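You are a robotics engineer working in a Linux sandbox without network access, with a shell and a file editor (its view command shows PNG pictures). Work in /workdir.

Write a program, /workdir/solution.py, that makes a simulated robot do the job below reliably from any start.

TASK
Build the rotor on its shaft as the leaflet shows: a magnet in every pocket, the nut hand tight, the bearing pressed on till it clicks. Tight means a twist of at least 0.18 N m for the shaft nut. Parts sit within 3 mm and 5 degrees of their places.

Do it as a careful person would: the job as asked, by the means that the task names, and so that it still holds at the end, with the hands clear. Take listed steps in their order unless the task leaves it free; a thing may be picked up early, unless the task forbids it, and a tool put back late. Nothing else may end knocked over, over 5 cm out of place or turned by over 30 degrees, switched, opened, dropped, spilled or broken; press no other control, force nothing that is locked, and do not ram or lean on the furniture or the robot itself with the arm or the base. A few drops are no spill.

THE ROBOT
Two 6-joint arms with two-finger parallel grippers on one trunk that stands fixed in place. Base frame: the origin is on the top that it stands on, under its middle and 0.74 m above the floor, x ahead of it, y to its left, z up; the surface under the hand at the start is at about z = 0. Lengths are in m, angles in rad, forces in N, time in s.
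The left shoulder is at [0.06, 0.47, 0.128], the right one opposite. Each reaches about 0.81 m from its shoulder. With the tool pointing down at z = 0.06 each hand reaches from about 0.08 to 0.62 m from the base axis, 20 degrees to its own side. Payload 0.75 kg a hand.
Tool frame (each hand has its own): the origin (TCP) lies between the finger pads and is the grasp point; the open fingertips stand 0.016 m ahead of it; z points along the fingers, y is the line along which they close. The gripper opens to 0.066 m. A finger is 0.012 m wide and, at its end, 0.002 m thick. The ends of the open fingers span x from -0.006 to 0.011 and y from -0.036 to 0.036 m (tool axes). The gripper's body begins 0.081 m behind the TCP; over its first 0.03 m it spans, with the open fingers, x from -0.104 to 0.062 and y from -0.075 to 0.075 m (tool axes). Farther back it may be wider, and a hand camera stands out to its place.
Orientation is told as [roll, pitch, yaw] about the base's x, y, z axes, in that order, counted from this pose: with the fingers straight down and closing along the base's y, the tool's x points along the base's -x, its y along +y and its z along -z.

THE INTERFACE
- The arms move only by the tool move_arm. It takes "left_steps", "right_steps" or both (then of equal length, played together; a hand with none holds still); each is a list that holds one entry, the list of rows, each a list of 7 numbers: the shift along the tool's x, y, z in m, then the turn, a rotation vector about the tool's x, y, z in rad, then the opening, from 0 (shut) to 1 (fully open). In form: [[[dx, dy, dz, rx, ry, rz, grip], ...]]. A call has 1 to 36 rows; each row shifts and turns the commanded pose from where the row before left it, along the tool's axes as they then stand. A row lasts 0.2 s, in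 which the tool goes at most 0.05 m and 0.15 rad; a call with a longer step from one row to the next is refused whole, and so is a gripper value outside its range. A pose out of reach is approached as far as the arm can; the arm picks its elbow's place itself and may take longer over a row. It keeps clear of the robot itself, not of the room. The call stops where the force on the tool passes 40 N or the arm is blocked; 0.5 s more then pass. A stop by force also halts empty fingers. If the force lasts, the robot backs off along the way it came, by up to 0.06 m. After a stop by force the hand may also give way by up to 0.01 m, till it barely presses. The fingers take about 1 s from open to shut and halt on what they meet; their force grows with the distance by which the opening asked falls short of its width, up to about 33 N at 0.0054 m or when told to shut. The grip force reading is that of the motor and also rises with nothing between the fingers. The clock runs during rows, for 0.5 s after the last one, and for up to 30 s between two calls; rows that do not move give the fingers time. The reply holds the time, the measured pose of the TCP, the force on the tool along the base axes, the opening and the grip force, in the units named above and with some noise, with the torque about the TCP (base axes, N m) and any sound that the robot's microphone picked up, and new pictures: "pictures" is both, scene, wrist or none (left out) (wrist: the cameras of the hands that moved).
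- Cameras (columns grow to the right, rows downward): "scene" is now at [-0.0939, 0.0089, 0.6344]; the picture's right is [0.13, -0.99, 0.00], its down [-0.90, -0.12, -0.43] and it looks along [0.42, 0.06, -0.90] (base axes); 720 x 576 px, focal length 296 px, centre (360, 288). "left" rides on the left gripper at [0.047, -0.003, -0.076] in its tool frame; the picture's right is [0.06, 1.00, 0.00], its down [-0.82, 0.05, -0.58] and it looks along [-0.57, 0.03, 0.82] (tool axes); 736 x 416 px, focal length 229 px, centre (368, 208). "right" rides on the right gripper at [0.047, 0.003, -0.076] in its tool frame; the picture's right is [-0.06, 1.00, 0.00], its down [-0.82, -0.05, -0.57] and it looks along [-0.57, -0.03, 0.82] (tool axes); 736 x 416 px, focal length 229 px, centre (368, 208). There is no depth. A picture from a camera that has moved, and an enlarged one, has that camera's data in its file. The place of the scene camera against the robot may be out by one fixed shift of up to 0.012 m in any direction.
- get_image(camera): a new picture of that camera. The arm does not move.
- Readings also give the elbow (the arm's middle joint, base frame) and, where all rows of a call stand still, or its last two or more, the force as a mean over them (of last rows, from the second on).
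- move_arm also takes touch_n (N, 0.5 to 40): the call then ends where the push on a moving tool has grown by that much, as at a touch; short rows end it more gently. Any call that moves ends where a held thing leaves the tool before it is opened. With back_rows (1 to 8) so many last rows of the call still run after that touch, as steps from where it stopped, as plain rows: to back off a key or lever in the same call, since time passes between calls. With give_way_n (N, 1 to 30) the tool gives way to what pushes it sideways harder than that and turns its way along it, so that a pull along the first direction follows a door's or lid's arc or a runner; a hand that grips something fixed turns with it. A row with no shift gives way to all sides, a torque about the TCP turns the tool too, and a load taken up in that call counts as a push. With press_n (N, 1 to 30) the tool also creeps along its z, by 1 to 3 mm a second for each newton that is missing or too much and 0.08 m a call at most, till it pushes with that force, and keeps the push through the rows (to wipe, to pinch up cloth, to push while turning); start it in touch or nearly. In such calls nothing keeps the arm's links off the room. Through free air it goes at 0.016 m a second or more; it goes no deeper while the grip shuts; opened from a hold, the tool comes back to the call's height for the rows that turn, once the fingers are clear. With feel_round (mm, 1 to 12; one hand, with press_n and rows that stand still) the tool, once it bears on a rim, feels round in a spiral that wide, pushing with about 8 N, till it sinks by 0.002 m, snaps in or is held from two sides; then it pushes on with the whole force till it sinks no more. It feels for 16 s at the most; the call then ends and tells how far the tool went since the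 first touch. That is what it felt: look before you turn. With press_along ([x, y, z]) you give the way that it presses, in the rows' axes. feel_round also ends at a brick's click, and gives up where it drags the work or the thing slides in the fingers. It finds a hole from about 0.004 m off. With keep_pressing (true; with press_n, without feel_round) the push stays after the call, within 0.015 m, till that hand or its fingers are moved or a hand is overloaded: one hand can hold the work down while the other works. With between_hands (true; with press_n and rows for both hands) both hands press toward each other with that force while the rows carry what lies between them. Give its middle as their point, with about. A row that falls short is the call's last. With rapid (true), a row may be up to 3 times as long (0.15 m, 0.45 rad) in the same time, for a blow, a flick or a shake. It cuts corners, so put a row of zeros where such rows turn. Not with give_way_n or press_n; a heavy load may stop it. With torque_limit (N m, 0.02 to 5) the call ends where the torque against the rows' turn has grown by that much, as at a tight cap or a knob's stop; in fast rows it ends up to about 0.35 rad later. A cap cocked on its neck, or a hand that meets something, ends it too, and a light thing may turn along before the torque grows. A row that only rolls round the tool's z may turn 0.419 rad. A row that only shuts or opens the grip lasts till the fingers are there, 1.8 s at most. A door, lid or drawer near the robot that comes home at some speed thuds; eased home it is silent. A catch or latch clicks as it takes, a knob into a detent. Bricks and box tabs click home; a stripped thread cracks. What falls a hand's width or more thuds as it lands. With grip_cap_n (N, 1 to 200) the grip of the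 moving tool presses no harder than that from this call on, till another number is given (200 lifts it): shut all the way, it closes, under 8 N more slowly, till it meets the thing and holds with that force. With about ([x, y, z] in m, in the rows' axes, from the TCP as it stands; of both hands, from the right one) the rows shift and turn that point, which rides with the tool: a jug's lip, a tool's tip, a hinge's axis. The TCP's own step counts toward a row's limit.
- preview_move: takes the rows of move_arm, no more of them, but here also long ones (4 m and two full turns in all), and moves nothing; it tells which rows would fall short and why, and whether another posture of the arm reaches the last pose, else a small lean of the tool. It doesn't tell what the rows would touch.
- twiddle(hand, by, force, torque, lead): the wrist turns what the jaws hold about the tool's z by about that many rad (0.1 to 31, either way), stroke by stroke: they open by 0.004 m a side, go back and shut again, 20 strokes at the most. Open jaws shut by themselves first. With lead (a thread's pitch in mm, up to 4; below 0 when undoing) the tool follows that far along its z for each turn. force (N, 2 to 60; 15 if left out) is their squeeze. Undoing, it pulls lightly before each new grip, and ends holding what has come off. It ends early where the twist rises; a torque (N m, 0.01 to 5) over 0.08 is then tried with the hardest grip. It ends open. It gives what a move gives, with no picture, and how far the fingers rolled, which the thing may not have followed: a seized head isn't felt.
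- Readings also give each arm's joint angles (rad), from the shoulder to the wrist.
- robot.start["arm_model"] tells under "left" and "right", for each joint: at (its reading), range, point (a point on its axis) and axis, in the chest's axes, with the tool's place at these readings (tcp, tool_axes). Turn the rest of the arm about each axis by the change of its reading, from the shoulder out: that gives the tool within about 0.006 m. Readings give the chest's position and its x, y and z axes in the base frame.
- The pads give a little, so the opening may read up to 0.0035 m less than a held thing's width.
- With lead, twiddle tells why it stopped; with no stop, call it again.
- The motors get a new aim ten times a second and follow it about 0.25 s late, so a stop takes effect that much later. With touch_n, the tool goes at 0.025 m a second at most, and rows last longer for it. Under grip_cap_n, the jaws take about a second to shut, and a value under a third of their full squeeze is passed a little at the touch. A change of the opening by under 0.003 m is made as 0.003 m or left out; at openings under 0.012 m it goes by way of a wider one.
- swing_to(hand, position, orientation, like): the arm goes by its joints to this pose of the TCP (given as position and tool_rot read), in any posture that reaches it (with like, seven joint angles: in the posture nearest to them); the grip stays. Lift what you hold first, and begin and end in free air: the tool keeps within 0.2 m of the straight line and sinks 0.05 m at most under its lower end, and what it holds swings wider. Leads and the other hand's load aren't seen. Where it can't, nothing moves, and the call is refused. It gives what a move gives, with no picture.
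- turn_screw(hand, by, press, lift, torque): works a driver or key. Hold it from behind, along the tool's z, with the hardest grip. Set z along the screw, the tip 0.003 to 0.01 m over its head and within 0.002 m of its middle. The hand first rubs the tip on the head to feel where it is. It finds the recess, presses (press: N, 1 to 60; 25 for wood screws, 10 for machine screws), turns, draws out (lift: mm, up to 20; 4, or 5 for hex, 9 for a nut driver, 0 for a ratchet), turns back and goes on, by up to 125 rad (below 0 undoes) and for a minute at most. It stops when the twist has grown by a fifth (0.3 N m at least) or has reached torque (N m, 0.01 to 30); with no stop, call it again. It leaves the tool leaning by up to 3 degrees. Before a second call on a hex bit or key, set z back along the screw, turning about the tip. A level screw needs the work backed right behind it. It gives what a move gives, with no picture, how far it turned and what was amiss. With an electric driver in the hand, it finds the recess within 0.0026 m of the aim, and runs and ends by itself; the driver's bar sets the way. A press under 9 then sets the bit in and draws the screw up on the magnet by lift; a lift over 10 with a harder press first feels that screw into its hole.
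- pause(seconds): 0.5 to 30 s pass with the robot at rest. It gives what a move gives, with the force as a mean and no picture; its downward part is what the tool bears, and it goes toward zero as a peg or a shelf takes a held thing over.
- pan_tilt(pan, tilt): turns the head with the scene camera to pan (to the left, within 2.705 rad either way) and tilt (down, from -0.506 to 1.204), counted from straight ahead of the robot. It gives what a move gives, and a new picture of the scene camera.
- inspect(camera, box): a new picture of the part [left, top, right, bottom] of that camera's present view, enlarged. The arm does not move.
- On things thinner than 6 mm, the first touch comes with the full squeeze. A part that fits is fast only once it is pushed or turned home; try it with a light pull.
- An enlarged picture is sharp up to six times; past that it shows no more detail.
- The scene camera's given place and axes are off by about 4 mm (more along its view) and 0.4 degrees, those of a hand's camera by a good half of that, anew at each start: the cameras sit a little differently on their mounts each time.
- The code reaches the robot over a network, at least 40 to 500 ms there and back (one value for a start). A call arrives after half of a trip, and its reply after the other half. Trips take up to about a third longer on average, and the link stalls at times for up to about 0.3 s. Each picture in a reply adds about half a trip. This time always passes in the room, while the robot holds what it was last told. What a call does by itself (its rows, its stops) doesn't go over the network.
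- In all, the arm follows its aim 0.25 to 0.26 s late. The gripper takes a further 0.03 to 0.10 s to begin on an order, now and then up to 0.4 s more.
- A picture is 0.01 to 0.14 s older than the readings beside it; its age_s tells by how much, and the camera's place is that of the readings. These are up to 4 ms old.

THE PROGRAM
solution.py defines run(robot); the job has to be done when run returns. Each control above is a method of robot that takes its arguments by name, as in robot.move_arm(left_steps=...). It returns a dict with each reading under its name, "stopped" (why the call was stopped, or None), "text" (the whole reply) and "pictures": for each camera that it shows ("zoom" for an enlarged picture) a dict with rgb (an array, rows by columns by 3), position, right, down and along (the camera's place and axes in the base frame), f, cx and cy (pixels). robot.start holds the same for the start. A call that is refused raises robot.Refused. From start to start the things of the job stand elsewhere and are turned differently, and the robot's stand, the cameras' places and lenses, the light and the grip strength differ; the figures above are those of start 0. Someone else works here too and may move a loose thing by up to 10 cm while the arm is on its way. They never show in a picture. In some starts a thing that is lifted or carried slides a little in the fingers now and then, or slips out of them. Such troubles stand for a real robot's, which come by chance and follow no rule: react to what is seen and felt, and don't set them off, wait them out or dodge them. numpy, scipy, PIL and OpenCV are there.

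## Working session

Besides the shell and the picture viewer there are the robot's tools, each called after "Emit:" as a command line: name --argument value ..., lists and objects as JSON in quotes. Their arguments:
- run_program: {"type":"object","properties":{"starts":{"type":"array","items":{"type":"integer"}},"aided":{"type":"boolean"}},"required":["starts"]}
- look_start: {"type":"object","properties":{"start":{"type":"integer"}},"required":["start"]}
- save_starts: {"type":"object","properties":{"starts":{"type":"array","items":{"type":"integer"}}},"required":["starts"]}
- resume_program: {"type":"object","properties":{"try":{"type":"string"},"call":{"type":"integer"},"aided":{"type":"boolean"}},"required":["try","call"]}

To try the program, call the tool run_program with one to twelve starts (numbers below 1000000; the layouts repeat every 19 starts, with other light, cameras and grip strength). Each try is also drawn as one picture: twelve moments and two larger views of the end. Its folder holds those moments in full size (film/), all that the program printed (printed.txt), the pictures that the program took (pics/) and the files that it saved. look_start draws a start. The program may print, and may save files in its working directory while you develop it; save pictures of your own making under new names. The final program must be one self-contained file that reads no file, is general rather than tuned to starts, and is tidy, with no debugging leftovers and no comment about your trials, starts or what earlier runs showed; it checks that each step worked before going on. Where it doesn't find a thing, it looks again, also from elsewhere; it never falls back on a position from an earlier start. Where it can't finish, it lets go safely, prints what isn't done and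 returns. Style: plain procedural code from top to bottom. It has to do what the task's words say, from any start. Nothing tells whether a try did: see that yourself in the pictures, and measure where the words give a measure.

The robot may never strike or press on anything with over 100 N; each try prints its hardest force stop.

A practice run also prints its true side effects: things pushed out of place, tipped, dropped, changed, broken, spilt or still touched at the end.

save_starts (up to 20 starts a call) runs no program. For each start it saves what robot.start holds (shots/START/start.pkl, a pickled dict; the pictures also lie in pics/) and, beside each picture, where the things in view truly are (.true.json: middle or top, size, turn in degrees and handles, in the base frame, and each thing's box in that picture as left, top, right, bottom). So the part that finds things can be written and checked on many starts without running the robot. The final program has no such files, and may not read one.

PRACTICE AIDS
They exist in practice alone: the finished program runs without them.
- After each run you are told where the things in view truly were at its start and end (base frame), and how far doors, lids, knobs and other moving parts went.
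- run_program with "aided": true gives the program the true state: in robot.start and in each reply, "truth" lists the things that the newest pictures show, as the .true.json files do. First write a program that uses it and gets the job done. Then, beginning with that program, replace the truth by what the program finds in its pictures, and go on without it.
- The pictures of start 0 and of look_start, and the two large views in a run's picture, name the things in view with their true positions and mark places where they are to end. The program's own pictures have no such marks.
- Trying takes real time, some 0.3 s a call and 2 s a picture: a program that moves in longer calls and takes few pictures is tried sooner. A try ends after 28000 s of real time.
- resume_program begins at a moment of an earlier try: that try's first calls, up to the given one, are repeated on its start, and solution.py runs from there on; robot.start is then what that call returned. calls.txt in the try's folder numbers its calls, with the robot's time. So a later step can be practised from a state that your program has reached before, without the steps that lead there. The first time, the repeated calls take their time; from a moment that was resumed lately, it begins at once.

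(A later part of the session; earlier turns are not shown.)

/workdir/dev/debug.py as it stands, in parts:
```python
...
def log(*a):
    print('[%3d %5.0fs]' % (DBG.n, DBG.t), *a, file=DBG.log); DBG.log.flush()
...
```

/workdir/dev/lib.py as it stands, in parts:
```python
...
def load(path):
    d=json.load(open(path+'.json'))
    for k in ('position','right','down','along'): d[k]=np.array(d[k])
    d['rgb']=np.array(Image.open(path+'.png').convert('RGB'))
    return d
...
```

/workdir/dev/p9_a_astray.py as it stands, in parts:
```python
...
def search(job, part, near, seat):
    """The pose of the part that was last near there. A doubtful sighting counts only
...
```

Emit:
run_program --starts '[19,20,28,30,62,63,64,65,66,67,68,69]' --aided true

```text
start 19: the program ran to its end; ended at 1893 s after 1081 calls; force stops 0; side effects: none; picture: runs/034_start19/film.png
truly, at the start (base frame, m): lamination stack middle [0.351, 0.041, 0.016], turned 68.0 degrees; brass end disc middle [0.215, 0.142, 0.017], turned -120.0 degrees; brass end disc middle [0.215, 0.238, 0.017], turned -40.0 degrees; magnet blank middle [0.222, -0.14, 0.02], turned -90.0 degrees; magnet blank middle [0.222, -0.19, 0.02], turned -90.0 degrees; magnet blank middle [0.222, -0.24, 0.02], turned -90.0 degrees; magnet blank middle [0.278, -0.14, 0.02], turned -90.0 degrees; magnet blank middle [0.278, -0.19, 0.02], turned -90.0 degrees; magnet blank middle [0.278, -0.24, 0.02], turned -90.0 degrees; shaft nut middle [0.348, -0.096, 0.005], turned 174.0 degrees; rotor bearing middle [0.109, -0.245, 0.005], turned -10.0 degrees; rotor leaflet middle [0.521, 0.073, 0.133], turned -95.0 degrees
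truly, at the end (base frame, m): lamination stack middle [0.25, 0.0, 0.066], turned -93.0 degrees; brass end disc middle [0.25, 0.0, 0.047], turned -92.0 degrees; brass end disc middle [0.25, 0.0, 0.085], turned -91.0 degrees; shaft nut middle [0.25, 0.0, 0.092], turned -77.0 degrees; rotor bearing middle [0.25, 0.0, 0.104], turned -51.0 degrees; clipboard middle [0.515, 0.46, 0.009], turned -95.0 degrees

start 20: the program ran to its end; ended at 1219 s after 692 calls; force stops 1, the hardest at 40 N; side effects: none; picture: runs/034_start20/film.png
truly, at the start (base frame, m): lamination stack middle [0.375, -0.094, 0.016], turned 15.0 degrees; brass end disc middle [0.215, 0.142, 0.017], turned -120.0 degrees; brass end disc middle [0.215, 0.238, 0.017], turned -40.0 degrees; magnet blank middle [0.222, -0.14, 0.02], turned -90.0 degrees; magnet blank middle [0.222, -0.19, 0.02], turned -90.0 degrees; magnet blank middle [0.222, -0.24, 0.02], turned -90.0 degrees; magnet blank middle [0.278, -0.14, 0.02], turned -90.0 degrees; magnet blank middle [0.278, -0.19, 0.02], turned -90.0 degrees; magnet blank middle [0.278, -0.24, 0.02], turned -90.0 degrees; shaft nut middle [0.375, 0.137, 0.005], turned -79.0 degrees; rotor bearing middle [0.061, -0.094, 0.005], turned 24.0 degrees; rotor leaflet middle [0.525, -0.009, 0.133], turned -89.0 degrees
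truly, at the end (base frame, m): lamination stack middle [0.25, 0.0, 0.066], turned -90.0 degrees; brass end disc middle [0.25, 0.0, 0.085], turned -90.0 degrees; brass end disc middle [0.25, 0.0, 0.047], turned -91.0 degrees; shaft nut middle [0.25, 0.0, 0.092], turned 91.0 degrees; rotor bearing middle [0.25, 0.0, 0.104], turned -35.0 degrees; clipboard middle [0.515, 0.46, 0.009], turned -95.0 degrees

start 28: the program ran to its end; ended at 1817 s after 920 calls; force stops 0; side effects: none; picture: runs/034_start28/film.png
truly, at the start (base frame, m): lamination stack middle [0.207, 0.169, 0.016], turned 51.0 degrees; brass end disc middle [0.115, 0.092, 0.017], turned -120.0 degrees; brass end disc middle [0.115, 0.188, 0.017], turned -40.0 degrees; magnet blank middle [0.122, -0.19, 0.02], turned -90.0 degrees; magnet blank middle [0.122, -0.24, 0.02], turned -90.0 degrees; magnet blank middle [0.122, -0.29, 0.02], turned -90.0 degrees; magnet blank middle [0.178, -0.19, 0.02], turned -90.0 degrees; magnet blank middle [0.178, -0.24, 0.02], turned -90.0 degrees; magnet blank middle [0.178, -0.29, 0.02], turned -90.0 degrees; shaft nut middle [0.259, -0.305, 0.005], turned -159.0 degrees; rotor bearing middle [0.217, 0.019, 0.005], turned 178.0 degrees; rotor leaflet middle [0.412, -0.137, 0.133], turned -83.0 degrees; clipboard middle [0.415, 0.41, 0.009], turned -95.0 degrees
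truly, at the end (base frame, m): lamination stack middle [0.15, -0.05, 0.066], turned -91.0 degrees; brass end disc middle [0.15, -0.05, 0.085], turned -91.0 degrees; rotor bearing middle [0.15, -0.05, 0.104], turned 178.0 degrees; clipboard middle [0.415, 0.41, 0.009], turned -95.0 degrees; rotor leaflet middle [0.412, -0.137, 0.133], turned -83.0 degrees

start 30: the program ran to its end; ended at 965 s after 591 calls; force stops 0; side effects: none; picture: runs/034_start30/film.png
truly, at the start (base frame, m): lamination stack middle [0.322, 0.173, 0.016], turned 25.0 degrees; brass end disc middle [0.213, 0.141, 0.017], turned -123.0 degrees; brass end disc middle [0.215, 0.238, 0.017], turned -40.0 degrees; magnet blank middle [0.222, -0.14, 0.02], turned -90.0 degrees; magnet blank middle [0.222, -0.19, 0.02], turned -90.0 degrees; magnet blank middle [0.222, -0.24, 0.02], turned -90.0 degrees; magnet blank middle [0.278, -0.14, 0.02], turned -90.0 degrees; magnet blank middle [0.278, -0.19, 0.02], turned -90.0 degrees; magnet blank middle [0.278, -0.24, 0.02], turned -90.0 degrees; shaft nut middle [0.412, -0.149, 0.005], turned 109.0 degrees; rotor bearing middle [0.058, -0.182, 0.005], turned 168.0 degrees; rotor leaflet middle [0.558, 0.004, 0.133], turned -89.0 degrees
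truly, at the end (base frame, m): lamination stack middle [0.25, 0.0, 0.066], turned -92.0 degrees; brass end disc middle [0.25, 0.0, 0.085], turned -88.0 degrees; brass end disc middle [0.25, 0.0, 0.047], turned -91.0 degrees; rotor bearing middle [0.25, 0.0, 0.104], turned 101.0 degrees; clipboard middle [0.515, 0.46, 0.009], turned -95.0 degrees

start 62: the program ran to its end; ended at 996 s after 626 calls; force stops 0; side effects: none; picture: runs/034_start62/film.png
truly, at the start (base frame, m): lamination stack middle [0.314, 0.156, 0.016], turned -104.0 degrees; brass end disc middle [0.215, 0.142, 0.017], turned -120.0 degrees; brass end disc middle [0.215, 0.238, 0.017], turned -40.0 degrees; magnet blank middle [0.222, -0.14, 0.02], turned -90.0 degrees; magnet blank middle [0.222, -0.19, 0.02], turned -90.0 degrees; magnet blank middle [0.222, -0.24, 0.02], turned -90.0 degrees; magnet blank middle [0.278, -0.14, 0.02], turned -90.0 degrees; magnet blank middle [0.278, -0.19, 0.02], turned -90.0 degrees; magnet blank middle [0.278, -0.24, 0.02], turned -90.0 degrees; shaft nut middle [0.377, -0.166, 0.005], turned -46.0 degrees; rotor bearing middle [0.111, -0.039, 0.005], turned -93.0 degrees; rotor leaflet middle [0.539, -0.092, 0.133], turned -91.0 degrees
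truly, at the end (base frame, m): lamination stack middle [0.25, 0.0, 0.066], turned -92.0 degrees; brass end disc middle [0.25, 0.0, 0.047], turned -92.0 degrees; brass end disc middle [0.25, 0.0, 0.085], turned -91.0 degrees; rotor bearing middle [0.25, 0.0, 0.104], turned 27.0 degrees; clipboard middle [0.515, 0.46, 0.009], turned -95.0 degrees

start 63: the program ran to its end; ended at 1019 s after 650 calls; force stops 0; side effects: none; picture: runs/034_start63/film.png
truly, at the start (base frame, m): lamination stack middle [0.322, 0.294, 0.016], turned 86.0 degrees; brass end disc middle [0.215, 0.192, 0.017], turned -120.0 degrees; brass end disc middle [0.215, 0.288, 0.017], turned -40.0 degrees; magnet blank middle [0.222, -0.09, 0.02], turned -90.0 degrees; magnet blank middle [0.222, -0.14, 0.02], turned -90.0 degrees; magnet blank middle [0.222, -0.19, 0.02], turned -90.0 degrees; magnet blank middle [0.278, -0.09, 0.02], turned -90.0 degrees; magnet blank middle [0.278, -0.14, 0.02], turned -90.0 degrees; magnet blank middle [0.278, -0.19, 0.02], turned -90.0 degrees; shaft nut middle [0.169, 0.038, 0.005], turned -69.0 degrees; rotor bearing middle [0.092, -0.017, 0.005], turned 52.0 degrees; rotor leaflet middle [0.513, -0.041, 0.133], turned -101.0 degrees
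truly, at the end (base frame, m): lamination stack middle [0.25, 0.05, 0.066], turned -92.0 degrees; brass end disc middle [0.25, 0.05, 0.085], turned -90.0 degrees; brass end disc middle [0.25, 0.05, 0.047], turned -92.0 degrees; rotor bearing middle [0.25, 0.05, 0.104], turned 13.0 degrees; clipboard middle [0.515, 0.51, 0.009], turned -95.0 degrees

start 64: the program ran to its end; ended at 977 s after 575 calls; force stops 0; side effects: none; picture: runs/034_start64/film.png
truly, at the start (base frame, m): lamination stack middle [0.298, 0.124, 0.016], turned 42.0 degrees; brass end disc middle [0.164, 0.194, 0.017], turned -117.0 degrees; brass end disc middle [0.167, 0.287, 0.017], turned -42.0 degrees; magnet blank middle [0.172, -0.09, 0.02], turned -90.0 degrees; magnet blank middle [0.172, -0.14, 0.02], turned -90.0 degrees; magnet blank middle [0.172, -0.19, 0.02], turned -90.0 degrees; magnet blank middle [0.228, -0.09, 0.02], turned -90.0 degrees; magnet blank middle [0.228, -0.14, 0.02], turned -90.0 degrees; magnet blank middle [0.228, -0.19, 0.02], turned -90.0 degrees; shaft nut middle [0.302, -0.104, 0.005], turned -170.0 degrees; rotor bearing middle [0.089, -0.001, 0.005], turned 179.0 degrees; rotor leaflet middle [0.486, 0.044, 0.133], turned -91.0 degrees
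truly, at the end (base frame, m): lamination stack middle [0.2, 0.05, 0.066], turned -91.0 degrees; brass end disc middle [0.2, 0.05, 0.085], turned -91.0 degrees; brass end disc middle [0.2, 0.05, 0.047], turned -90.0 degrees; rotor bearing middle [0.2, 0.05, 0.104], turned 89.0 degrees; clipboard middle [0.465, 0.51, 0.009], turned -95.0 degrees

start 65: the program ran to its end; ended at 918 s after 556 calls; force stops 0; side effects: none; picture: runs/034_start65/film.png
truly, at the start (base frame, m): lamination stack middle [0.316, 0.062, 0.016], turned 76.0 degrees; brass end disc middle [0.165, 0.092, 0.017], turned -120.0 degrees; brass end disc middle [0.165, 0.188, 0.017], turned -40.0 degrees; magnet blank middle [0.172, -0.19, 0.02], turned -90.0 degrees; magnet blank middle [0.172, -0.24, 0.02], turned -90.0 degrees; magnet blank middle [0.172, -0.29, 0.02], turned -90.0 degrees; magnet blank middle [0.228, -0.19, 0.02], turned -90.0 degrees; magnet blank middle [0.228, -0.24, 0.02], turned -90.0 degrees; magnet blank middle [0.228, -0.29, 0.02], turned -90.0 degrees; shaft nut middle [0.282, -0.114, 0.005], turned -85.0 degrees; rotor bearing middle [0.28, -0.017, 0.005], turned 103.0 degrees; clipboard middle [0.465, 0.41, 0.009], turned -95.0 degrees; rotor leaflet middle [0.477, -0.124, 0.133], turned -88.0 degrees
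truly, at the end (base frame, m): lamination stack middle [0.2, -0.05, 0.066], turned -92.0 degrees; brass end disc middle [0.2, -0.05, 0.085], turned -90.0 degrees; brass end disc middle [0.2, -0.05, 0.047], turned -92.0 degrees; rotor bearing middle [0.2, -0.05, 0.104], turned 73.0 degrees; clipboard middle [0.465, 0.41, 0.009], turned -95.0 degrees; rotor leaflet middle [0.477, -0.124, 0.133], turned -88.0 degrees

start 66: the program ran to its end; ended at 1031 s after 571 calls; force stops 0; side effects: none; picture: runs/034_start66/film.png
truly, at the start (base frame, m): lamination stack middle [0.206, 0.169, 0.016], turned 52.0 degrees; brass end disc middle [0.115, 0.092, 0.017], turned -120.0 degrees; brass end disc middle [0.115, 0.188, 0.017], turned -40.0 degrees; magnet blank middle [0.122, -0.19, 0.02], turned -90.0 degrees; magnet blank middle [0.122, -0.24, 0.02], turned -90.0 degrees; magnet blank middle [0.122, -0.29, 0.02], turned -90.0 degrees; magnet blank middle [0.178, -0.19, 0.02], turned -90.0 degrees; magnet blank middle [0.178, -0.24, 0.02], turned -90.0 degrees; magnet blank middle [0.178, -0.29, 0.02], turned -90.0 degrees; shaft nut middle [0.259, -0.305, 0.005], turned -159.0 degrees; rotor bearing middle [0.217, 0.019, 0.005], turned 178.0 degrees; rotor leaflet middle [0.412, -0.137, 0.133], turned -83.0 degrees; clipboard middle [0.415, 0.41, 0.009], turned -95.0 degrees
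truly, at the end (base frame, m): lamination stack middle [0.15, -0.05, 0.066], turned -92.0 degrees; brass end disc middle [0.15, -0.05, 0.085], turned -92.0 degrees; brass end disc middle [0.15, -0.05, 0.047], turned -92.0 degrees; rotor bearing middle [0.15, -0.05, 0.104], turned 168.0 degrees; clipboard middle [0.415, 0.41, 0.009], turned -95.0 degrees; rotor leaflet middle [0.412, -0.137, 0.133], turned -83.0 degrees

start 67: the program ran to its end; ended at 988 s after 563 calls; force stops 0; side effects: none; picture: runs/034_start67/film.png
truly, at the start (base frame, m): lamination stack middle [0.217, 0.071, 0.016], turned -43.0 degrees; brass end disc middle [0.115, 0.092, 0.017], turned -120.0 degrees; brass end disc middle [0.115, 0.188, 0.017], turned -40.0 degrees; magnet blank middle [0.122, -0.19, 0.02], turned -90.0 degrees; magnet blank middle [0.122, -0.24, 0.02], turned -90.0 degrees; magnet blank middle [0.122, -0.29, 0.02], turned -90.0 degrees; magnet blank middle [0.178, -0.19, 0.02], turned -90.0 degrees; magnet blank middle [0.178, -0.24, 0.02], turned -90.0 degrees; magnet blank middle [0.178, -0.29, 0.02], turned -90.0 degrees; shaft nut middle [0.232, -0.106, 0.005], turned 83.0 degrees; rotor bearing middle [0.063, -0.128, 0.005], turned 157.0 degrees; clipboard middle [0.415, 0.41, 0.009], turned -95.0 degrees; rotor leaflet middle [0.464, -0.009, 0.133], turned -93.0 degrees
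truly, at the end (base frame, m): lamination stack middle [0.15, -0.05, 0.066], turned -89.0 degrees; brass end disc middle [0.15, -0.05, 0.085], turned -88.0 degrees; brass end disc middle [0.15, -0.05, 0.047], turned -92.0 degrees; rotor bearing middle [0.15, -0.05, 0.104], turned 128.0 degrees; clipboard middle [0.415, 0.41, 0.009], turned -95.0 degrees

start 68: the program ran to its end; ended at 932 s after 597 calls; force stops 0; side effects: none; picture: runs/034_start68/film.png
truly, at the start (base frame, m): lamination stack middle [0.322, 0.173, 0.016], turned 25.0 degrees; brass end disc middle [0.213, 0.141, 0.017], turned -123.0 degrees; brass end disc middle [0.215, 0.238, 0.017], turned -40.0 degrees; magnet blank middle [0.222, -0.14, 0.02], turned -90.0 degrees; magnet blank middle [0.222, -0.19, 0.02], turned -90.0 degrees; magnet blank middle [0.222, -0.24, 0.02], turned -90.0 degrees; magnet blank middle [0.278, -0.14, 0.02], turned -90.0 degrees; magnet blank middle [0.278, -0.19, 0.02], turned -90.0 degrees; magnet blank middle [0.278, -0.24, 0.02], turned -90.0 degrees; shaft nut middle [0.412, -0.149, 0.005], turned 109.0 degrees; rotor bearing middle [0.058, -0.182, 0.005], turned 168.0 degrees; rotor leaflet middle [0.558, 0.004, 0.133], turned -89.0 degrees
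truly, at the end (base frame, m): lamination stack middle [0.25, 0.0, 0.066], turned -88.0 degrees; brass end disc middle [0.25, 0.0, 0.085], turned -88.0 degrees; brass end disc middle [0.25, 0.0, 0.047], turned -89.0 degrees; rotor bearing middle [0.25, 0.0, 0.104], turned 89.0 degrees; clipboard middle [0.515, 0.46, 0.009], turned -95.0 degrees

start 69: the program ran to its end; ended at 1473 s after 763 calls; force stops 0; side effects: none; picture: runs/034_start69/film.png
truly, at the start (base frame, m): lamination stack middle [0.173, 0.155, 0.016], turned -168.0 degrees; brass end disc middle [0.065, 0.142, 0.017], turned -120.0 degrees; brass end disc middle [0.065, 0.24, 0.017], turned -40.0 degrees; magnet blank middle [0.072, -0.14, 0.02], turned -90.0 degrees; magnet blank middle [0.072, -0.19, 0.02], turned -90.0 degrees; magnet blank middle [0.072, -0.24, 0.02], turned -90.0 degrees; magnet blank middle [0.128, -0.14, 0.02], turned -90.0 degrees; magnet blank middle [0.128, -0.19, 0.02], turned -90.0 degrees; magnet blank middle [0.128, -0.24, 0.02], turned -90.0 degrees; shaft nut middle [0.002, 0.114, 0.005], turned 83.0 degrees; rotor bearing middle [0.241, -0.244, 0.005], turned -166.0 degrees; clipboard middle [0.365, 0.46, 0.009], turned -95.0 degrees; rotor leaflet middle [0.381, 0.015, 0.133], turned -86.0 degrees
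truly, at the end (base frame, m): lamination stack middle [0.1, 0.0, 0.066], turned -91.0 degrees; brass end disc middle [0.1, 0.0, 0.085], turned -91.0 degrees; brass end disc middle [0.1, 0.0, 0.047], turned -93.0 degrees; rotor bearing middle [0.1, 0.0, 0.104], turned 95.0 degrees; clipboard middle [0.365, 0.46, 0.009], turned -95.0 degrees
```

```bash
cd /workdir; cat dev/sum.sh; cat > dev/check.py <<'E'
import sys,pickle,glob,re,numpy as np
for run in sorted(glob.glob('/workdir/runs/'+sys.argv[1])):
    L=open(run+'/log.txt').read().split('\n'); M=pickle.load(open(run+'/meta.pkl','rb'))
    n2=[int(l[1:].split()[0]) for l in L if '===== second disc' in l]
    mags=set()
    if n2:
        for n in M:
            if isinstance(n,int) and n<=n2[0]+40 and M[n].get('truth'):
                mags|={tuple(np.round(np.array(t['centre'])/0.008).astype(int)[:2]) for t in M[n]['truth'] if 'magnet' in t['name'] and abs(t['centre'][2]-0.066)<0.0015}
    tw=[l for l in L if 'tighten j6' in l][-1:]
    st=[l for l in L if 'stroke' in l][-1:]
    ev=[re.sub(r'\s+',' ',l)[:60] for l in L if re.search('SLIPPED|TROUBLE|stopped|wiggled',l)]
    sp=[l for l in L if 'push ' in l][-1:]
    print(run[-11:],'pockets',len(mags),'| twist',tw and tw[0].split()[-2],'|',st and ' '.join(st[0].split()[-6:]),'| push',sp and sp[0].split('push')[1].split()[0],'click' if any('snap' in l or 'click' in l for l in L) else 'NOCLICK','| slips',sum('SLIPPED' in l for l in L),'wig',sum('wiggled' in l for l in L),'looks',sum('look_for' in l for l in L),[l for l in L if 'TROUBLE' in l])
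E
python3 dev/check.py '034_*'; grep -n -B12 -A6 -i 'force' runs/034_start20/log.txt | sed 's/  */ /g' | cut -c1-200 | head -40
```

```text
#!/bin/bash
# one-line summaries of runs
for r in "$@"; do echo "--- $r"; grep "=====\|SLIP\|look_for\|\] fetch\|wiggled\|>> .*stopped\|>> .*reach\|TROUBLE\|\] pocket\|\] held" /workdir/runs/$r/log.txt | grep -v "left the tool\|torque grew" | python3 -c "
import sys,re
o=[]
for l in sys.stdin:
    l=re.sub(' +',' ',l.strip()); m=re.match(r'\[ ?(\d+) \d+s\] (.*)',l)
    if not m: continue
    n,t=m.groups()
    if t.startswith('====='): o.append('|'+n+' '+t.split()[1][:4])
    elif 'wiggled' in t: o.append('w')
    elif t.startswith('held'):
        w=t.split(); d=[float(x) for x in re.search(r'\[([^\]]*)\]',t).group(1).split()]
        if float(w[2])<0.45 or max(map(abs,d))>1.5: o.append('[%s held %s %s]'%(n,w[2],d))
    elif t.startswith('pocket'):
        w=t.split()
        if float(w[4])>0.55 or float(w[1])<0.95*float(w[2]): o.append('[%s %s]'%(n,t))
    elif 'reach' in t: o.append('R'+n)
    elif '40 N' in t: o.append('F'+n)
    elif t.startswith('look_for'): o.append('[%s look %s %s]'%(n,t.split()[2],re.sub(r'^.*?\] ','',t,count=1)))
    elif t.startswith('fetch'): o.append('[%s]'%t[:18])
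    else: o.append('[%s %s]'%(n,t[:60]))
print(' '.join(o).replace('w w','ww').replace('w w','ww'))"; done
034_start19 pockets 6 | twist 0.37 | stroke 7 z 86.2 left 0.2 | push 14 click | slips 2 wig 7 looks 31 []
034_start20 pockets 6 | twist 0.35 | stroke 7 z 87.1 left 0.2 | push 18 click | slips 1 wig 4 looks 3 []
034_start28 pockets 6 | twist 0.33 | stroke 7 z 87.4 left 0.2 | push 14 click | slips 2 wig 7 looks 13 []
034_start30 pockets 7 | twist 0.37 | stroke 7 z 87.0 left 0.2 | push 18 click | slips 1 wig 4 looks 1 []
034_start62 pockets 8 | twist 0.38 | stroke 7 z 87.2 left 0.1 | push 14 click | slips 0 wig 8 looks 2 []
034_start63 pockets 6 | twist 0.37 | stroke 7 z 86.9 left 0.2 | push 14 click | slips 0 wig 8 looks 0 []
034_start64 pockets 6 | twist 0.33 | stroke 7 z 87.2 left 0.1 | push 14 click | slips 0 wig 3 looks 0 []
034_start65 pockets 6 | twist 0.33 | stroke 7 z 87.4 left 0.2 | push 14 click | slips 0 wig 6 looks 0 []
034_start66 pockets 6 | twist 0.34 | stroke 7 z 87.4 left 0.2 | push 14 click | slips 0 wig 5 looks 0 []
034_start67 pockets 8 | twist 0.33 | stroke 7 z 86.5 left 0.2 | push 18 click | slips 0 wig 6 looks 0 []
034_start68 pockets 8 | twist 0.36 | stroke 7 z 87.5 left 0.2 | push 14 click | slips 0 wig 7 looks 2 []
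034_start69 pockets 6 | twist 0.33 | stroke 11 z 87.5 left 0.2 | push 14 click | slips 3 wig 5 looks 4 []
361-[523 852s] shut z 17.3 [ 0.1 -0.3 0.1 -0. 0. 0.1] F [-0.84, 0.74, -0.05] gap 23.1
362-[524 852s] held nut 0.95 0.98 [ 0.4 -0. -0.1 -0.1 -0.1 -0.1] in hand [ 0.23 -0.05 17.78] at [379.2 144.3 -0.5 41. 0.2] TRUE [375 137 5] -79.0
363-[529 865s] held nut 0.95 0.98 [-0.2 0. 1.1 -0.1 1.1 -0.1] in hand [ 0.06 -0.03 18.91] at [ 253.1 7. 137.7 -120.3 1.1] TRUE [249 -1 143] 120.0 tilt 1
364-[530 866s] glide z 151.0 [ 0.8 -0.2 -1.7 0.5 0.1 0. ] F [1.75, -4.49, 0.82] gap 23.1
365-[531 868s] glide z 148.3 [ 0.4 0.5 -0.5 -0.3 -0.2 0. ] F [1.76, -4.83, 0.37] gap 23.1
366-[532 869s] glide z 146.5 [ 0.3 0.1 1.5 -0.1 -0.1 0. ] F [-1.28, 3.19, -0.83] gap 23.1
367-[534 872s] glide z 141.6 [-0.6 0.1 1.9 -0. -0. 0. ] F [0.87, -1.8, 0.37] gap 23.1
368-[535 873s] glide z 132.3 [ 0.8 0.7 -2.4 0.4 0.2 0. ] F [-0.23, -0.73, 1.1] gap 23.1
369-[536 874s] glide z 128.7 [ 0.6 0.1 -1.1 0.1 0.1 0.2] F [1.45, -3.62, 0.15] gap 23.1
370-[537 876s] glide z 125.5 [ 0.3 -0.5 0.7 -0.1 -0.1 0.2] F [0.69, -0.63, -0.17] gap 23.1
371-[538 877s] glide z 122.1 [-0.2 -0.2 2.1 -0.2 -0. 0.2] F [0.89, -2.06, 0.77] gap 23.1
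372-[541 881s] over z 121.2 [-0.1 0.4 1.3 -0. 0.1 0.2] F [-0.53, 1.35, -0.77] gap 23.1
373:[542 882s] >> move_arm ['stopped in row 4 (left hand): the force on the tool passed its limit at 40 N (the readings are from after the stop); the commanded pose is now the measured one']
374-[542 882s] lower 96.5 z 115.1 [ 0. 0.4 -0.3 -0.3 -0.1 0.2] F [-2.38, 5.5, 4.38] gap 23.1
375-[542 882s] reached 96.2
376-[546 887s] on shaft nut 0.99 1.00 [253.5 7.6 96. 179.9 0. ] TRUE [250 0 102] 120.0
377-[546 887s] ===== tightening the nut checkpoint 546
378-[546 887s] screw left [array([-165., 165.]), array([-165., 165.])]
379-[547 887s] on shaft nut 0.98 1.00 [253.4 7.8 95.5 179.8 0. ] TRUE [250 0 102] 120.0
```

```bash
cd /workdir; for r in 19 28; do echo == $r; grep -E 'fetch|SLIPPED|new things|look_for|shut.*gap [0-1]\.|=====.*(mag|second)' runs/034_start$r/log.txt | sed 's/  */ /g; s/look_for magnet//; s/ [0-9]*s\]/]/' | cut -c1-150; done
```

```text
== 19
[125] ===== magnet 1 checkpoint 125
[200] ===== magnet 2 checkpoint 200
[217] SLIPPED [ 273.8 -138.9 178.2 127.7 179.2]
[229] new things [[246.0, -34.0, 0.0], [351.0, 3.0, 0.0], [238.0, 28.0, 0.0], [328.0, 64.0, 0.0], [198.0, 152.0, 0.0], [245.0, 443.0, 0.0]] near [ 273
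[238]  [246.43 -34.18 0. ] 0.025 0.39 [207.7 -56.8 9.2 99.1 59.4] [221. -59. 17.] TRUE [ 273 -137 30] -90.0
[248]  [350.71 3.01 0. ] 0.025 0.08 [314. -1.4 -0.6 38.7 90.3] [326. 9. -1.] TRUE [ 273 -137 30] -90.0
[259]  [238.46 27.75 0. ] 0.025 0.23 [212.3 48.7 3.2 129.2 14.7] [212. 53. 19.] TRUE [ 273 -137 30] -90.0
[269]  [328.48 63.7 0. ] 0.025 0.16 [ 303.4 30.8 3.1 -173.1 28.8] [301. 38. 17.] TRUE [ 273 -137 30] -90.0
[279]  [197.79 151.97 0. ] 0.025 0.22 [ 199.3 135.3 16.6 -172.6 31.2] [203. 143. 30.] TRUE [ 273 -137 30] -90.0
[290]  [244.96 442.74 0. ] 0.025 0.02 [252.2 422.4 2.8 110.4 90. ] [247. 437. 3.] TRUE [ 273 -137 30] -90.0
[290] fetch left -0.011 [221.9 -55.8 27.7 0. 180. ] 48.6 False [ 0. 0. 0. 99.1 59.4]
[309] shut z 27.9 [ 2.8 2. 0.2 0.2 -0.1 0.2] F [0.6, -1.27, 1.85] gap 0.0
[323]  [221.28 -59.22 0. ] 0.025 0.44 [200.2 -42.8 3.6 -69.9 19.6] [197. -47. 19.] TRUE [ 273 -137 30] -90.0
[333] new things [[246.0, -34.0, 0.0], [238.0, 28.0, 0.0], [351.0, 3.0, 0.0], [328.0, 63.0, 0.0], [198.0, 152.0, 0.0], [249.0, 332.0, 0.0], [249.0, 44
[342]  [246.28 -34.3 0. ] 0.025 0.35 [256.9 -56.2 7.7 101.7 71.6] [272. -58. 13.] TRUE [ 273 -137 30] -90.0
[352]  [238.07 27.66 0. ] 0.025 0.34 [ 230.1 45.5 10.8 -178.9 89.6] [214. 46. 11.] TRUE [232 -10 66] -61.0
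[362]  [351.05 2.67 0. ] 0.025 0.07 [335.2 -19.7 3. 71. 90. ] [340. -5. 3.] TRUE [ 273 -137 30] -90.0
[373]  [327.61 63.06 0. ] 0.025 0.17 [ 304.6 22.2 8.8 -166.6 59.5] [303. 36. 17.] TRUE [ 273 -137 30] -90.0
[373] fetch left 0.031 [200.2 -45.7 28.9 0. 180. ] 23.3 True [ 0. 0. 0. -71.4 9.8]
[388] shut z 28.3 [ 0.9 -0.5 3.2 -0.2 -0. 0.3] F [0.09, -0.15, -0.4] gap 0.0
[402]  [196.92 -47.01 0. ] 0.025 0.34 [190.3 -46.8 9.7 0.6 89.7] [206. -47. 10.] TRUE [ 273 -137 30] -90.0
[412] new things [[246.0, -34.0, 0.0], [235.0, 27.0, 0.0], [351.0, 3.0, 0.0], [328.0, 63.0, 0.0], [198.0, 152.0, 0.0], [253.0, 427.0, 0.0]] near [196.
[421]  [246.3 -33.97 0. ] 0.025 0.38 [276.5 -55.1 4.9 -95.7 24.9] [271. -60. 19.] TRUE [ 273 -137 30] -90.0
[431]  [234.51 27.06 0. ] 0.025 0.42 [192.2 53.3 12. 87.2 87. ] [208. 54. 13.] TRUE [232 -10 66] -61.0
[441]  [350.72 2.75 0. ] 0.025 0.08 [312.9 -0.6 3.8 40.7 89.9] [325. 10. 4.] TRUE [ 273 -137 30] -90.0
[452]  [327.86 63.05 0. ] 0.025 0.15 [ 303.2 29.8 2.2 -176.8 33.3] [301. 38. 16.] TRUE [ 273 -137 30] -90.0
[452] fetch left -0.008 [208. 60.6 22.4 -88.9 133. ] 39.9 False [ 0. 0. 0. 87.2 87. ]
[467] shut z 24.8 [-1.9 5.4 2.4 0.3 -0.3 -1.3] F [0.01, -0.49, -1.04] gap 0.0
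[480]  [208.18 53.6 0. ] 0.025 0.25 [ 198.4 44.9 3.3 -132.6 15.4] [195. 48. 19.] TRUE [ 273 -137 30] -90.0
[490] new things [[238.0, 28.0, 0.0], [246.0, -34.0, 0.0], [198.0, 152.0, 0.0], [328.0, 63.0, 0.0], [351.0, 3.0, 0.0], [251.0, 311.0, 0.0], [249.0, 43
[499]  [238.25 28.33 0. ] 0.025 0.21 [207.8 49.4 5.4 119.8 32.1] [216. 53. 19.] TRUE [ 273 -137 30] -90.0
[510]  [246.3 -34.1 0. ] 0.025 0.34 [256.2 -56.3 7.9 101.9 73.3] [271. -58. 13.] TRUE [ 273 -137 30] -90.0
[521]  [197.54 152.37 0. ] 0.025 0.22 [ 215.3 143.9 19.9 -160.6 32.7] [209. 149. 33.] TRUE [ 273 -137 30] -90.0
[531]  [327.85 62.67 0. ] 0.025 0.15 [ 305.1 22.7 6.4 -167.3 64.3] [304. 37. 13.] TRUE [ 273 -137 30] -90.0
[541]  [351.02 2.5 0. ] 0.025 0.04 [373.2 -23.1 7.9 -0.2 25.5] [380. -25. 22.] TRUE [ 273 -137 30] -90.0
[551]  [251.17 310.6 0. ] 0.025 0.03 [225.9 294.5 7. 39.6 31.1] [226. 286. 21.] TRUE [ 273 -137 30] -90.0
[561]  [208.18 53.6 0. ] 0.025 0.23 [ 199.1 47.6 4.7 -137.2 12.2] [196. 49. 20.] TRUE [232 -10 66] -61.0
[571]  [213.07 142.61 0. ] 0.025 0.30 [203.2 118.2 3.7 86.4 33.3] [208. 126. 17.] TRUE [ 273 -137 30] -90.0
[581]  [348.58 40.1 0. ] 0.025 0.05 [337.4 38.8 6.7 178.2 88.6] [321. 40. 7.] TRUE [ 273 -137 30] -90.0
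[591]  [212.29 238.48 0. ] 0.025 0.24 [204. 217.1 2.4 89.5 16.7] [202. 213. 18.] TRUE [ 273 -137 30] -90.0
[602]  [ 219.35 -142.03 0. ] 0.025 0.27 [ 234.8 -112.2 8.3 -156.3 88.3] [ 219. -112. 9.] TRUE [ 273 -137 30] -90.0
[612]  [345.9 -97.39 0. ] 0.025 0.21 [332.4 -95.4 0.8 -1.3 25.1] [ 329. -101. 15.] TRUE [ 273 -137 30] -90.0
[622]  [ 275.35 -142.24 0. ] 0.025 0.91 [ 268.4 -138.1 13.1 -180. 0.4] [ 268. -138. 29.] TRUE [ 273 -137 30] -90.0
[622] fetch right 0.056 [ 268.5 -141.5 39.4 0. 180. ] 17.1 True [ 0. 0. 0. -180. 0.4]
[690] ===== magnet 3 checkpoint 690
[720] ===== magnet 4 checkpoint 720
[752] ===== magnet 5 checkpoint 752
[787] ===== magnet 6 checkpoint 787
[825] ===== second disc checkpoint 825
[882] SLIPPED [342.4 -98. 39.1 -52.3 179.1]
[895] look_for nut [342.4 -98.01 0. ] 0.025 0.94 [ 343. -101.7 -1.8 113.3 0.1] [ 343. -102. 3.] TRUE [ 348 -101 5] 173.0
== 28
[113] ===== magnet 1 checkpoint 113
[147] ===== magnet 2 checkpoint 147
[163] SLIPPED [ 180.9 -198.8 174.5 -23.2 179.8]
[175] new things [[171.0, -204.0, 0.0], [190.0, -186.0, 0.0], [225.0, -194.0, 0.0], [141.0, -88.0, 0.0], [150.0, -26.0, 0.0], [98.0, 70.0, 0.0], [195.
[184]  [ 171.4 -203.8 0. ] 0.025 0.19 [ 153.6 -172.7 13.6 90.1 28.1] [ 158. -179. 28.] TRUE [ 178 -240 20] -90.0
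[194]  [ 189.8 -186. 0. ] 0.025 0.23 [ 161.2 -169.4 8.2 159.6 90.1] [ 177. -169. 8.] TRUE [ 227 -188 3] -87.0 tilt 90
[204]  [ 225.16 -194.39 0. ] 0.025 0.71 [ 244.9 -195.2 1.6 -4.3 88.5] [ 229. -196. 2.] TRUE [ 227 -188 3] -87.0 tilt 90
[204] fetch right 0.035 [ 216.2 -196.7 11.8 -177.2 140. ] 29.6 True [ 0. 0. 0. -4.5 0.2]
[274] ===== magnet 3 checkpoint 274
[308] ===== magnet 4 checkpoint 308
[343] ===== magnet 5 checkpoint 343
[361] SLIPPED [ 138.8 -121.6 174.2 150.2 179.3]
[373] new things [[148.0, -147.0, 0.0], [143.0, -89.0, 0.0], [190.0, -186.0, 0.0], [172.0, -205.0, 0.0], [150.0, -26.0, 0.0], [137.0, -240.0, 0.0], [2
[382]  [ 147.99 -147.09 0. ] 0.025 0.87 [ 134.6 -155.2 5.6 16.5 92.7] [ 150. -150. 5.] TRUE [ 148 -142 5] -69.0 tilt 94
[382] fetch right 0.003 [ 146.6 -141.6 17.6 0. 180. ] 39.2 False [ 0. 0. 0. -156.6 87.3]
[422]  [ 32.42 -119.11 0. ] 0.025 0.78 [ 20.8 -129.9 2.4 53. 89.8] [ 31. -118. 2.] TRUE [ 29 -111 3] 139.0 tilt 90
[422] fetch right 0.044 [ 22.4 -128. 13.1 -130.6 140. ] 29.3 True [ 0. 0. 0. -126.9 180. ]
[467]  [ 65.49 -41.69 0. ] 0.025 0.13 [ 44.9 -0.5 1.5 -93. 71.9] [ 45. -16. 6.] TRUE [132 -61 66] -60.0
[477] new things [[149.0, -26.0, 0.0], [142.0, -89.0, 0.0], [98.0, 70.0, 0.0], [29.0, 133.0, 0.0], [247.0, -55.0, 0.0], [190.0, -186.0, 0.0], [172.0, 
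[487]  [149.09 -25.93 0. ] 0.025 0.18 [116. -6.2 7.2 124.3 19. ] [121. -5. 22.] TRUE [168 -40 66] -60.0
[497]  [142.29 -89.14 0. ] 0.025 0.19 [ 135. -114.7 20.2 -94.5 86.4] [ 119. -115. 21.] TRUE [150 -71 66] 179.0
[508]  [98.45 70.02 0. ] 0.025 0.29 [103.9 64.9 13.7 54.8 98.6] [120. 64. 11.] TRUE [ 27 141 9] 103.0 tilt 90
[518]  [ 28.62 132.73 0. ] 0.025 0.78 [ 25.4 149.7 8.3 13. 90.8] [ 29. 134. 8.] TRUE [ 27 141 9] 103.0 tilt 90
[518] fetch left 0.018 [ 28.2 137.5 18.4 0. 180. ] 17.1 False [ 0. 0. 0. 12.6 89.2]
[562]  [176.64 70.93 0. ] 0.025 0.82 [ 192.2 65.4 6.9 -108. 90.2] [177. 70. 7.] TRUE [175 78 9] -108.0 tilt 90
[562] fetch left 0.041 [168.1 73. 12.5 162.5 140. ] 17.1 True [ 0. 0. 0. 73. 180.]
[626] ===== magnet 6 checkpoint 626
[660] ===== second disc checkpoint 660
[722] look_for nut [ 260.79 -313.14 -0. ] 0.025 0.20 [ 236.6 -343.8 16.3 115.1 90.2] [ 235. -340. 16.] TRUE [ 232 -348 5] -148.0
[732] new things [[231.0, -353.0, 0.0], [170.0, -254.0, 0.0], [138.0, -292.0, 0.0], [172.0, -205.0, 0.0], [137.0, -239.0, 0.0], [190.0, -186.0, 0.0], 
[741] look_for nut [ 233.75 -355.25 0. ] 0.025 0.94 [ 232.9 -356.2 0.1 92.4 2.2] [ 233. -356. 5.] TRUE [ 232 -348 5] -148.0
```

```bash
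cd /workdir; sed -n '/^\[422 /,/^\[467 /p' runs/034_start28/log.txt | grep -v 'touch\|glide' | sed 's/  */ /g' | cut -c1-180 | head -20;  sed -n '/^\[44[0-9] /,/^\[467 /p' runs/034_start28/log.txt | grep 'touch' | sed 's/  */ /g' | cut -c1-180 | head; python3 - <<'E'
import pickle
M=pickle.load(open('/workdir/runs/034_start28/meta.pkl','rb'))
print([k for k in M if isinstance(k,int) and (425<k<470)])
E
```

```text
[422 769s] look_for magnet [ 32.42 -119.11 0. ] 0.025 0.78 [ 20.8 -129.9 2.4 53. 89.8] [ 31. -118. 2.] TRUE [ 29 -111 3] 139.0 tilt 90
[422 769s] fetch right 0.044 [ 22.4 -128. 13.1 -130.6 140. ] 29.3 True [ 0. 0. 0. -126.9 180. ]
[427 787s] again 0.53 [-0. 0. -0.7 -2.9 -0.2 0.1] TRUE [ 29 -111 3] 139.0 tilt 90
[429 790s] again 0.45 [ 1.2 0. -2.7 -0.5 -1.6 -0.3] TRUE [ 29 -111 3] 139.0 tilt 90
[438 806s] shut z 14.8 [-1.6 -2. 5.6 -0.4 -0.1 0.2] F [-0.09, 0.5, -0.42] gap 15.7
[439 807s] lift z 19.8 [-0.2 -0.4 0. -0.4 -0.1 0.1] F [0.31, -0.06, -2.27] gap 15.7
[440 809s] lift z 23.8 [-0. -0.2 0.1 -0. 0. 0.2] F [-0.38, 0.71, -1.96] gap 15.7
[441 810s] put at [184. 75. 32. -10.7 129.5] [200. 72. 32. -6.9 180. ]
[443 819s] >> move_arm ["right hand out of reach, approached as far as the arm can: row 15 (row 15: the arm would meet the robot's body; short by 0.005 m and 0.07 rad)"]
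[444 820s] >> move_arm ["right hand out of reach, approached as far as the arm can: row 1 (row 1: the arm would meet the robot's body; short by 0.01 m and 0.105 rad)"]
[445 822s] >> move_arm ["right hand out of reach, approached as far as the arm can: row 1 (row 1: the arm would meet the robot's body; short by 0.009 m and 0.07 rad)"]
[446 823s] >> move_arm ["right hand out of reach, approached as far as the arm can: row 1 (row 1: the arm would meet the robot's body; short by 0.015 m and 0.14 rad)"]
[447 824s] >> move_arm ["right hand out of reach, approached as far as the arm can: row 1 (row 1: the arm would meet the robot's body; short by 0.014 m and 0.14 rad)"]
[448 825s] >> move_arm ["right hand out of reach, approached as far as the arm can: row 1 (row 1: the arm would meet the robot's body; short by 0.016 m and 0.14 rad)"]
[449 826s] >> move_arm ["right hand out of reach, approached as far as the arm can: row 1 (row 1: the arm would meet the robot's body; short by 0.016 m and 0.14 rad)"]
[450 827s] >> move_arm ["right hand out of reach, approached as far as the arm can: row 1 (row 1: the arm would meet the robot's body; short by 0.006 m and 0.035 rad)"]
[451 828s] >> move_arm ["right hand out of reach, approached as far as the arm can: row 1 (row 1: the arm would meet the robot's body; short by 0.006 m and 0.035 rad)"]
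[452 830s] >> move_arm ["right hand out of reach, approached as far as the arm can: row 1 (row 1: the arm would meet the robot's body; short by 0.006 m and 0.035 rad)"]
[453 831s] >> move_arm ["right hand out of reach, approached as far as the arm can: row 1 (row 1: the arm would meet the robot's body; short by 0.006 m and 0.035 rad)"]
[454 832s] >> move_arm ["right hand out of reach, approached as far as the arm can: row 1 (row 1: the arm would meet the robot's body; short by 0.006 m and 0.035 rad)"]
[450 827s] touch z 241.0 [-133.4 -124.2 200. -105.8 -15.1 118.9] F [-0.1, -1.1, -0.7] gap 15.7
[451 828s] touch z 241.0 [-133.3 -124.1 203. -105.8 -15.1 118.9] F [0.1, -1.5, -0.5] gap 15.7
[452 830s] touch z 241.1 [-133.3 -124. 206.1 -105.8 -15.1 118.9] F [0.6, -1.3, -0.9] gap 15.7
[453 831s] touch z 241.1 [-133.3 -124. 209.1 -105.8 -15.1 118.9] F [0.4, -0.5, -0.5] gap 15.7
[454 832s] touch z 241.1 [-133.3 -123.9 212.1 -105.8 -15.1 118.9] F [0.0, -0.4, -1.2] gap 15.7
[455 834s] touch z 241.2 [-133.2 -123.9 215.2 -105.8 -15.1 118.9] F [-0.1, -1.7, 0.2] gap 15.7
[456 835s] touch z 241.2 [-133.2 -123.9 218.2 -105.8 -15.1 118.9] F [0.0, -0.9, -0.4] gap 15.7
[427, 429, 463, 467]
```

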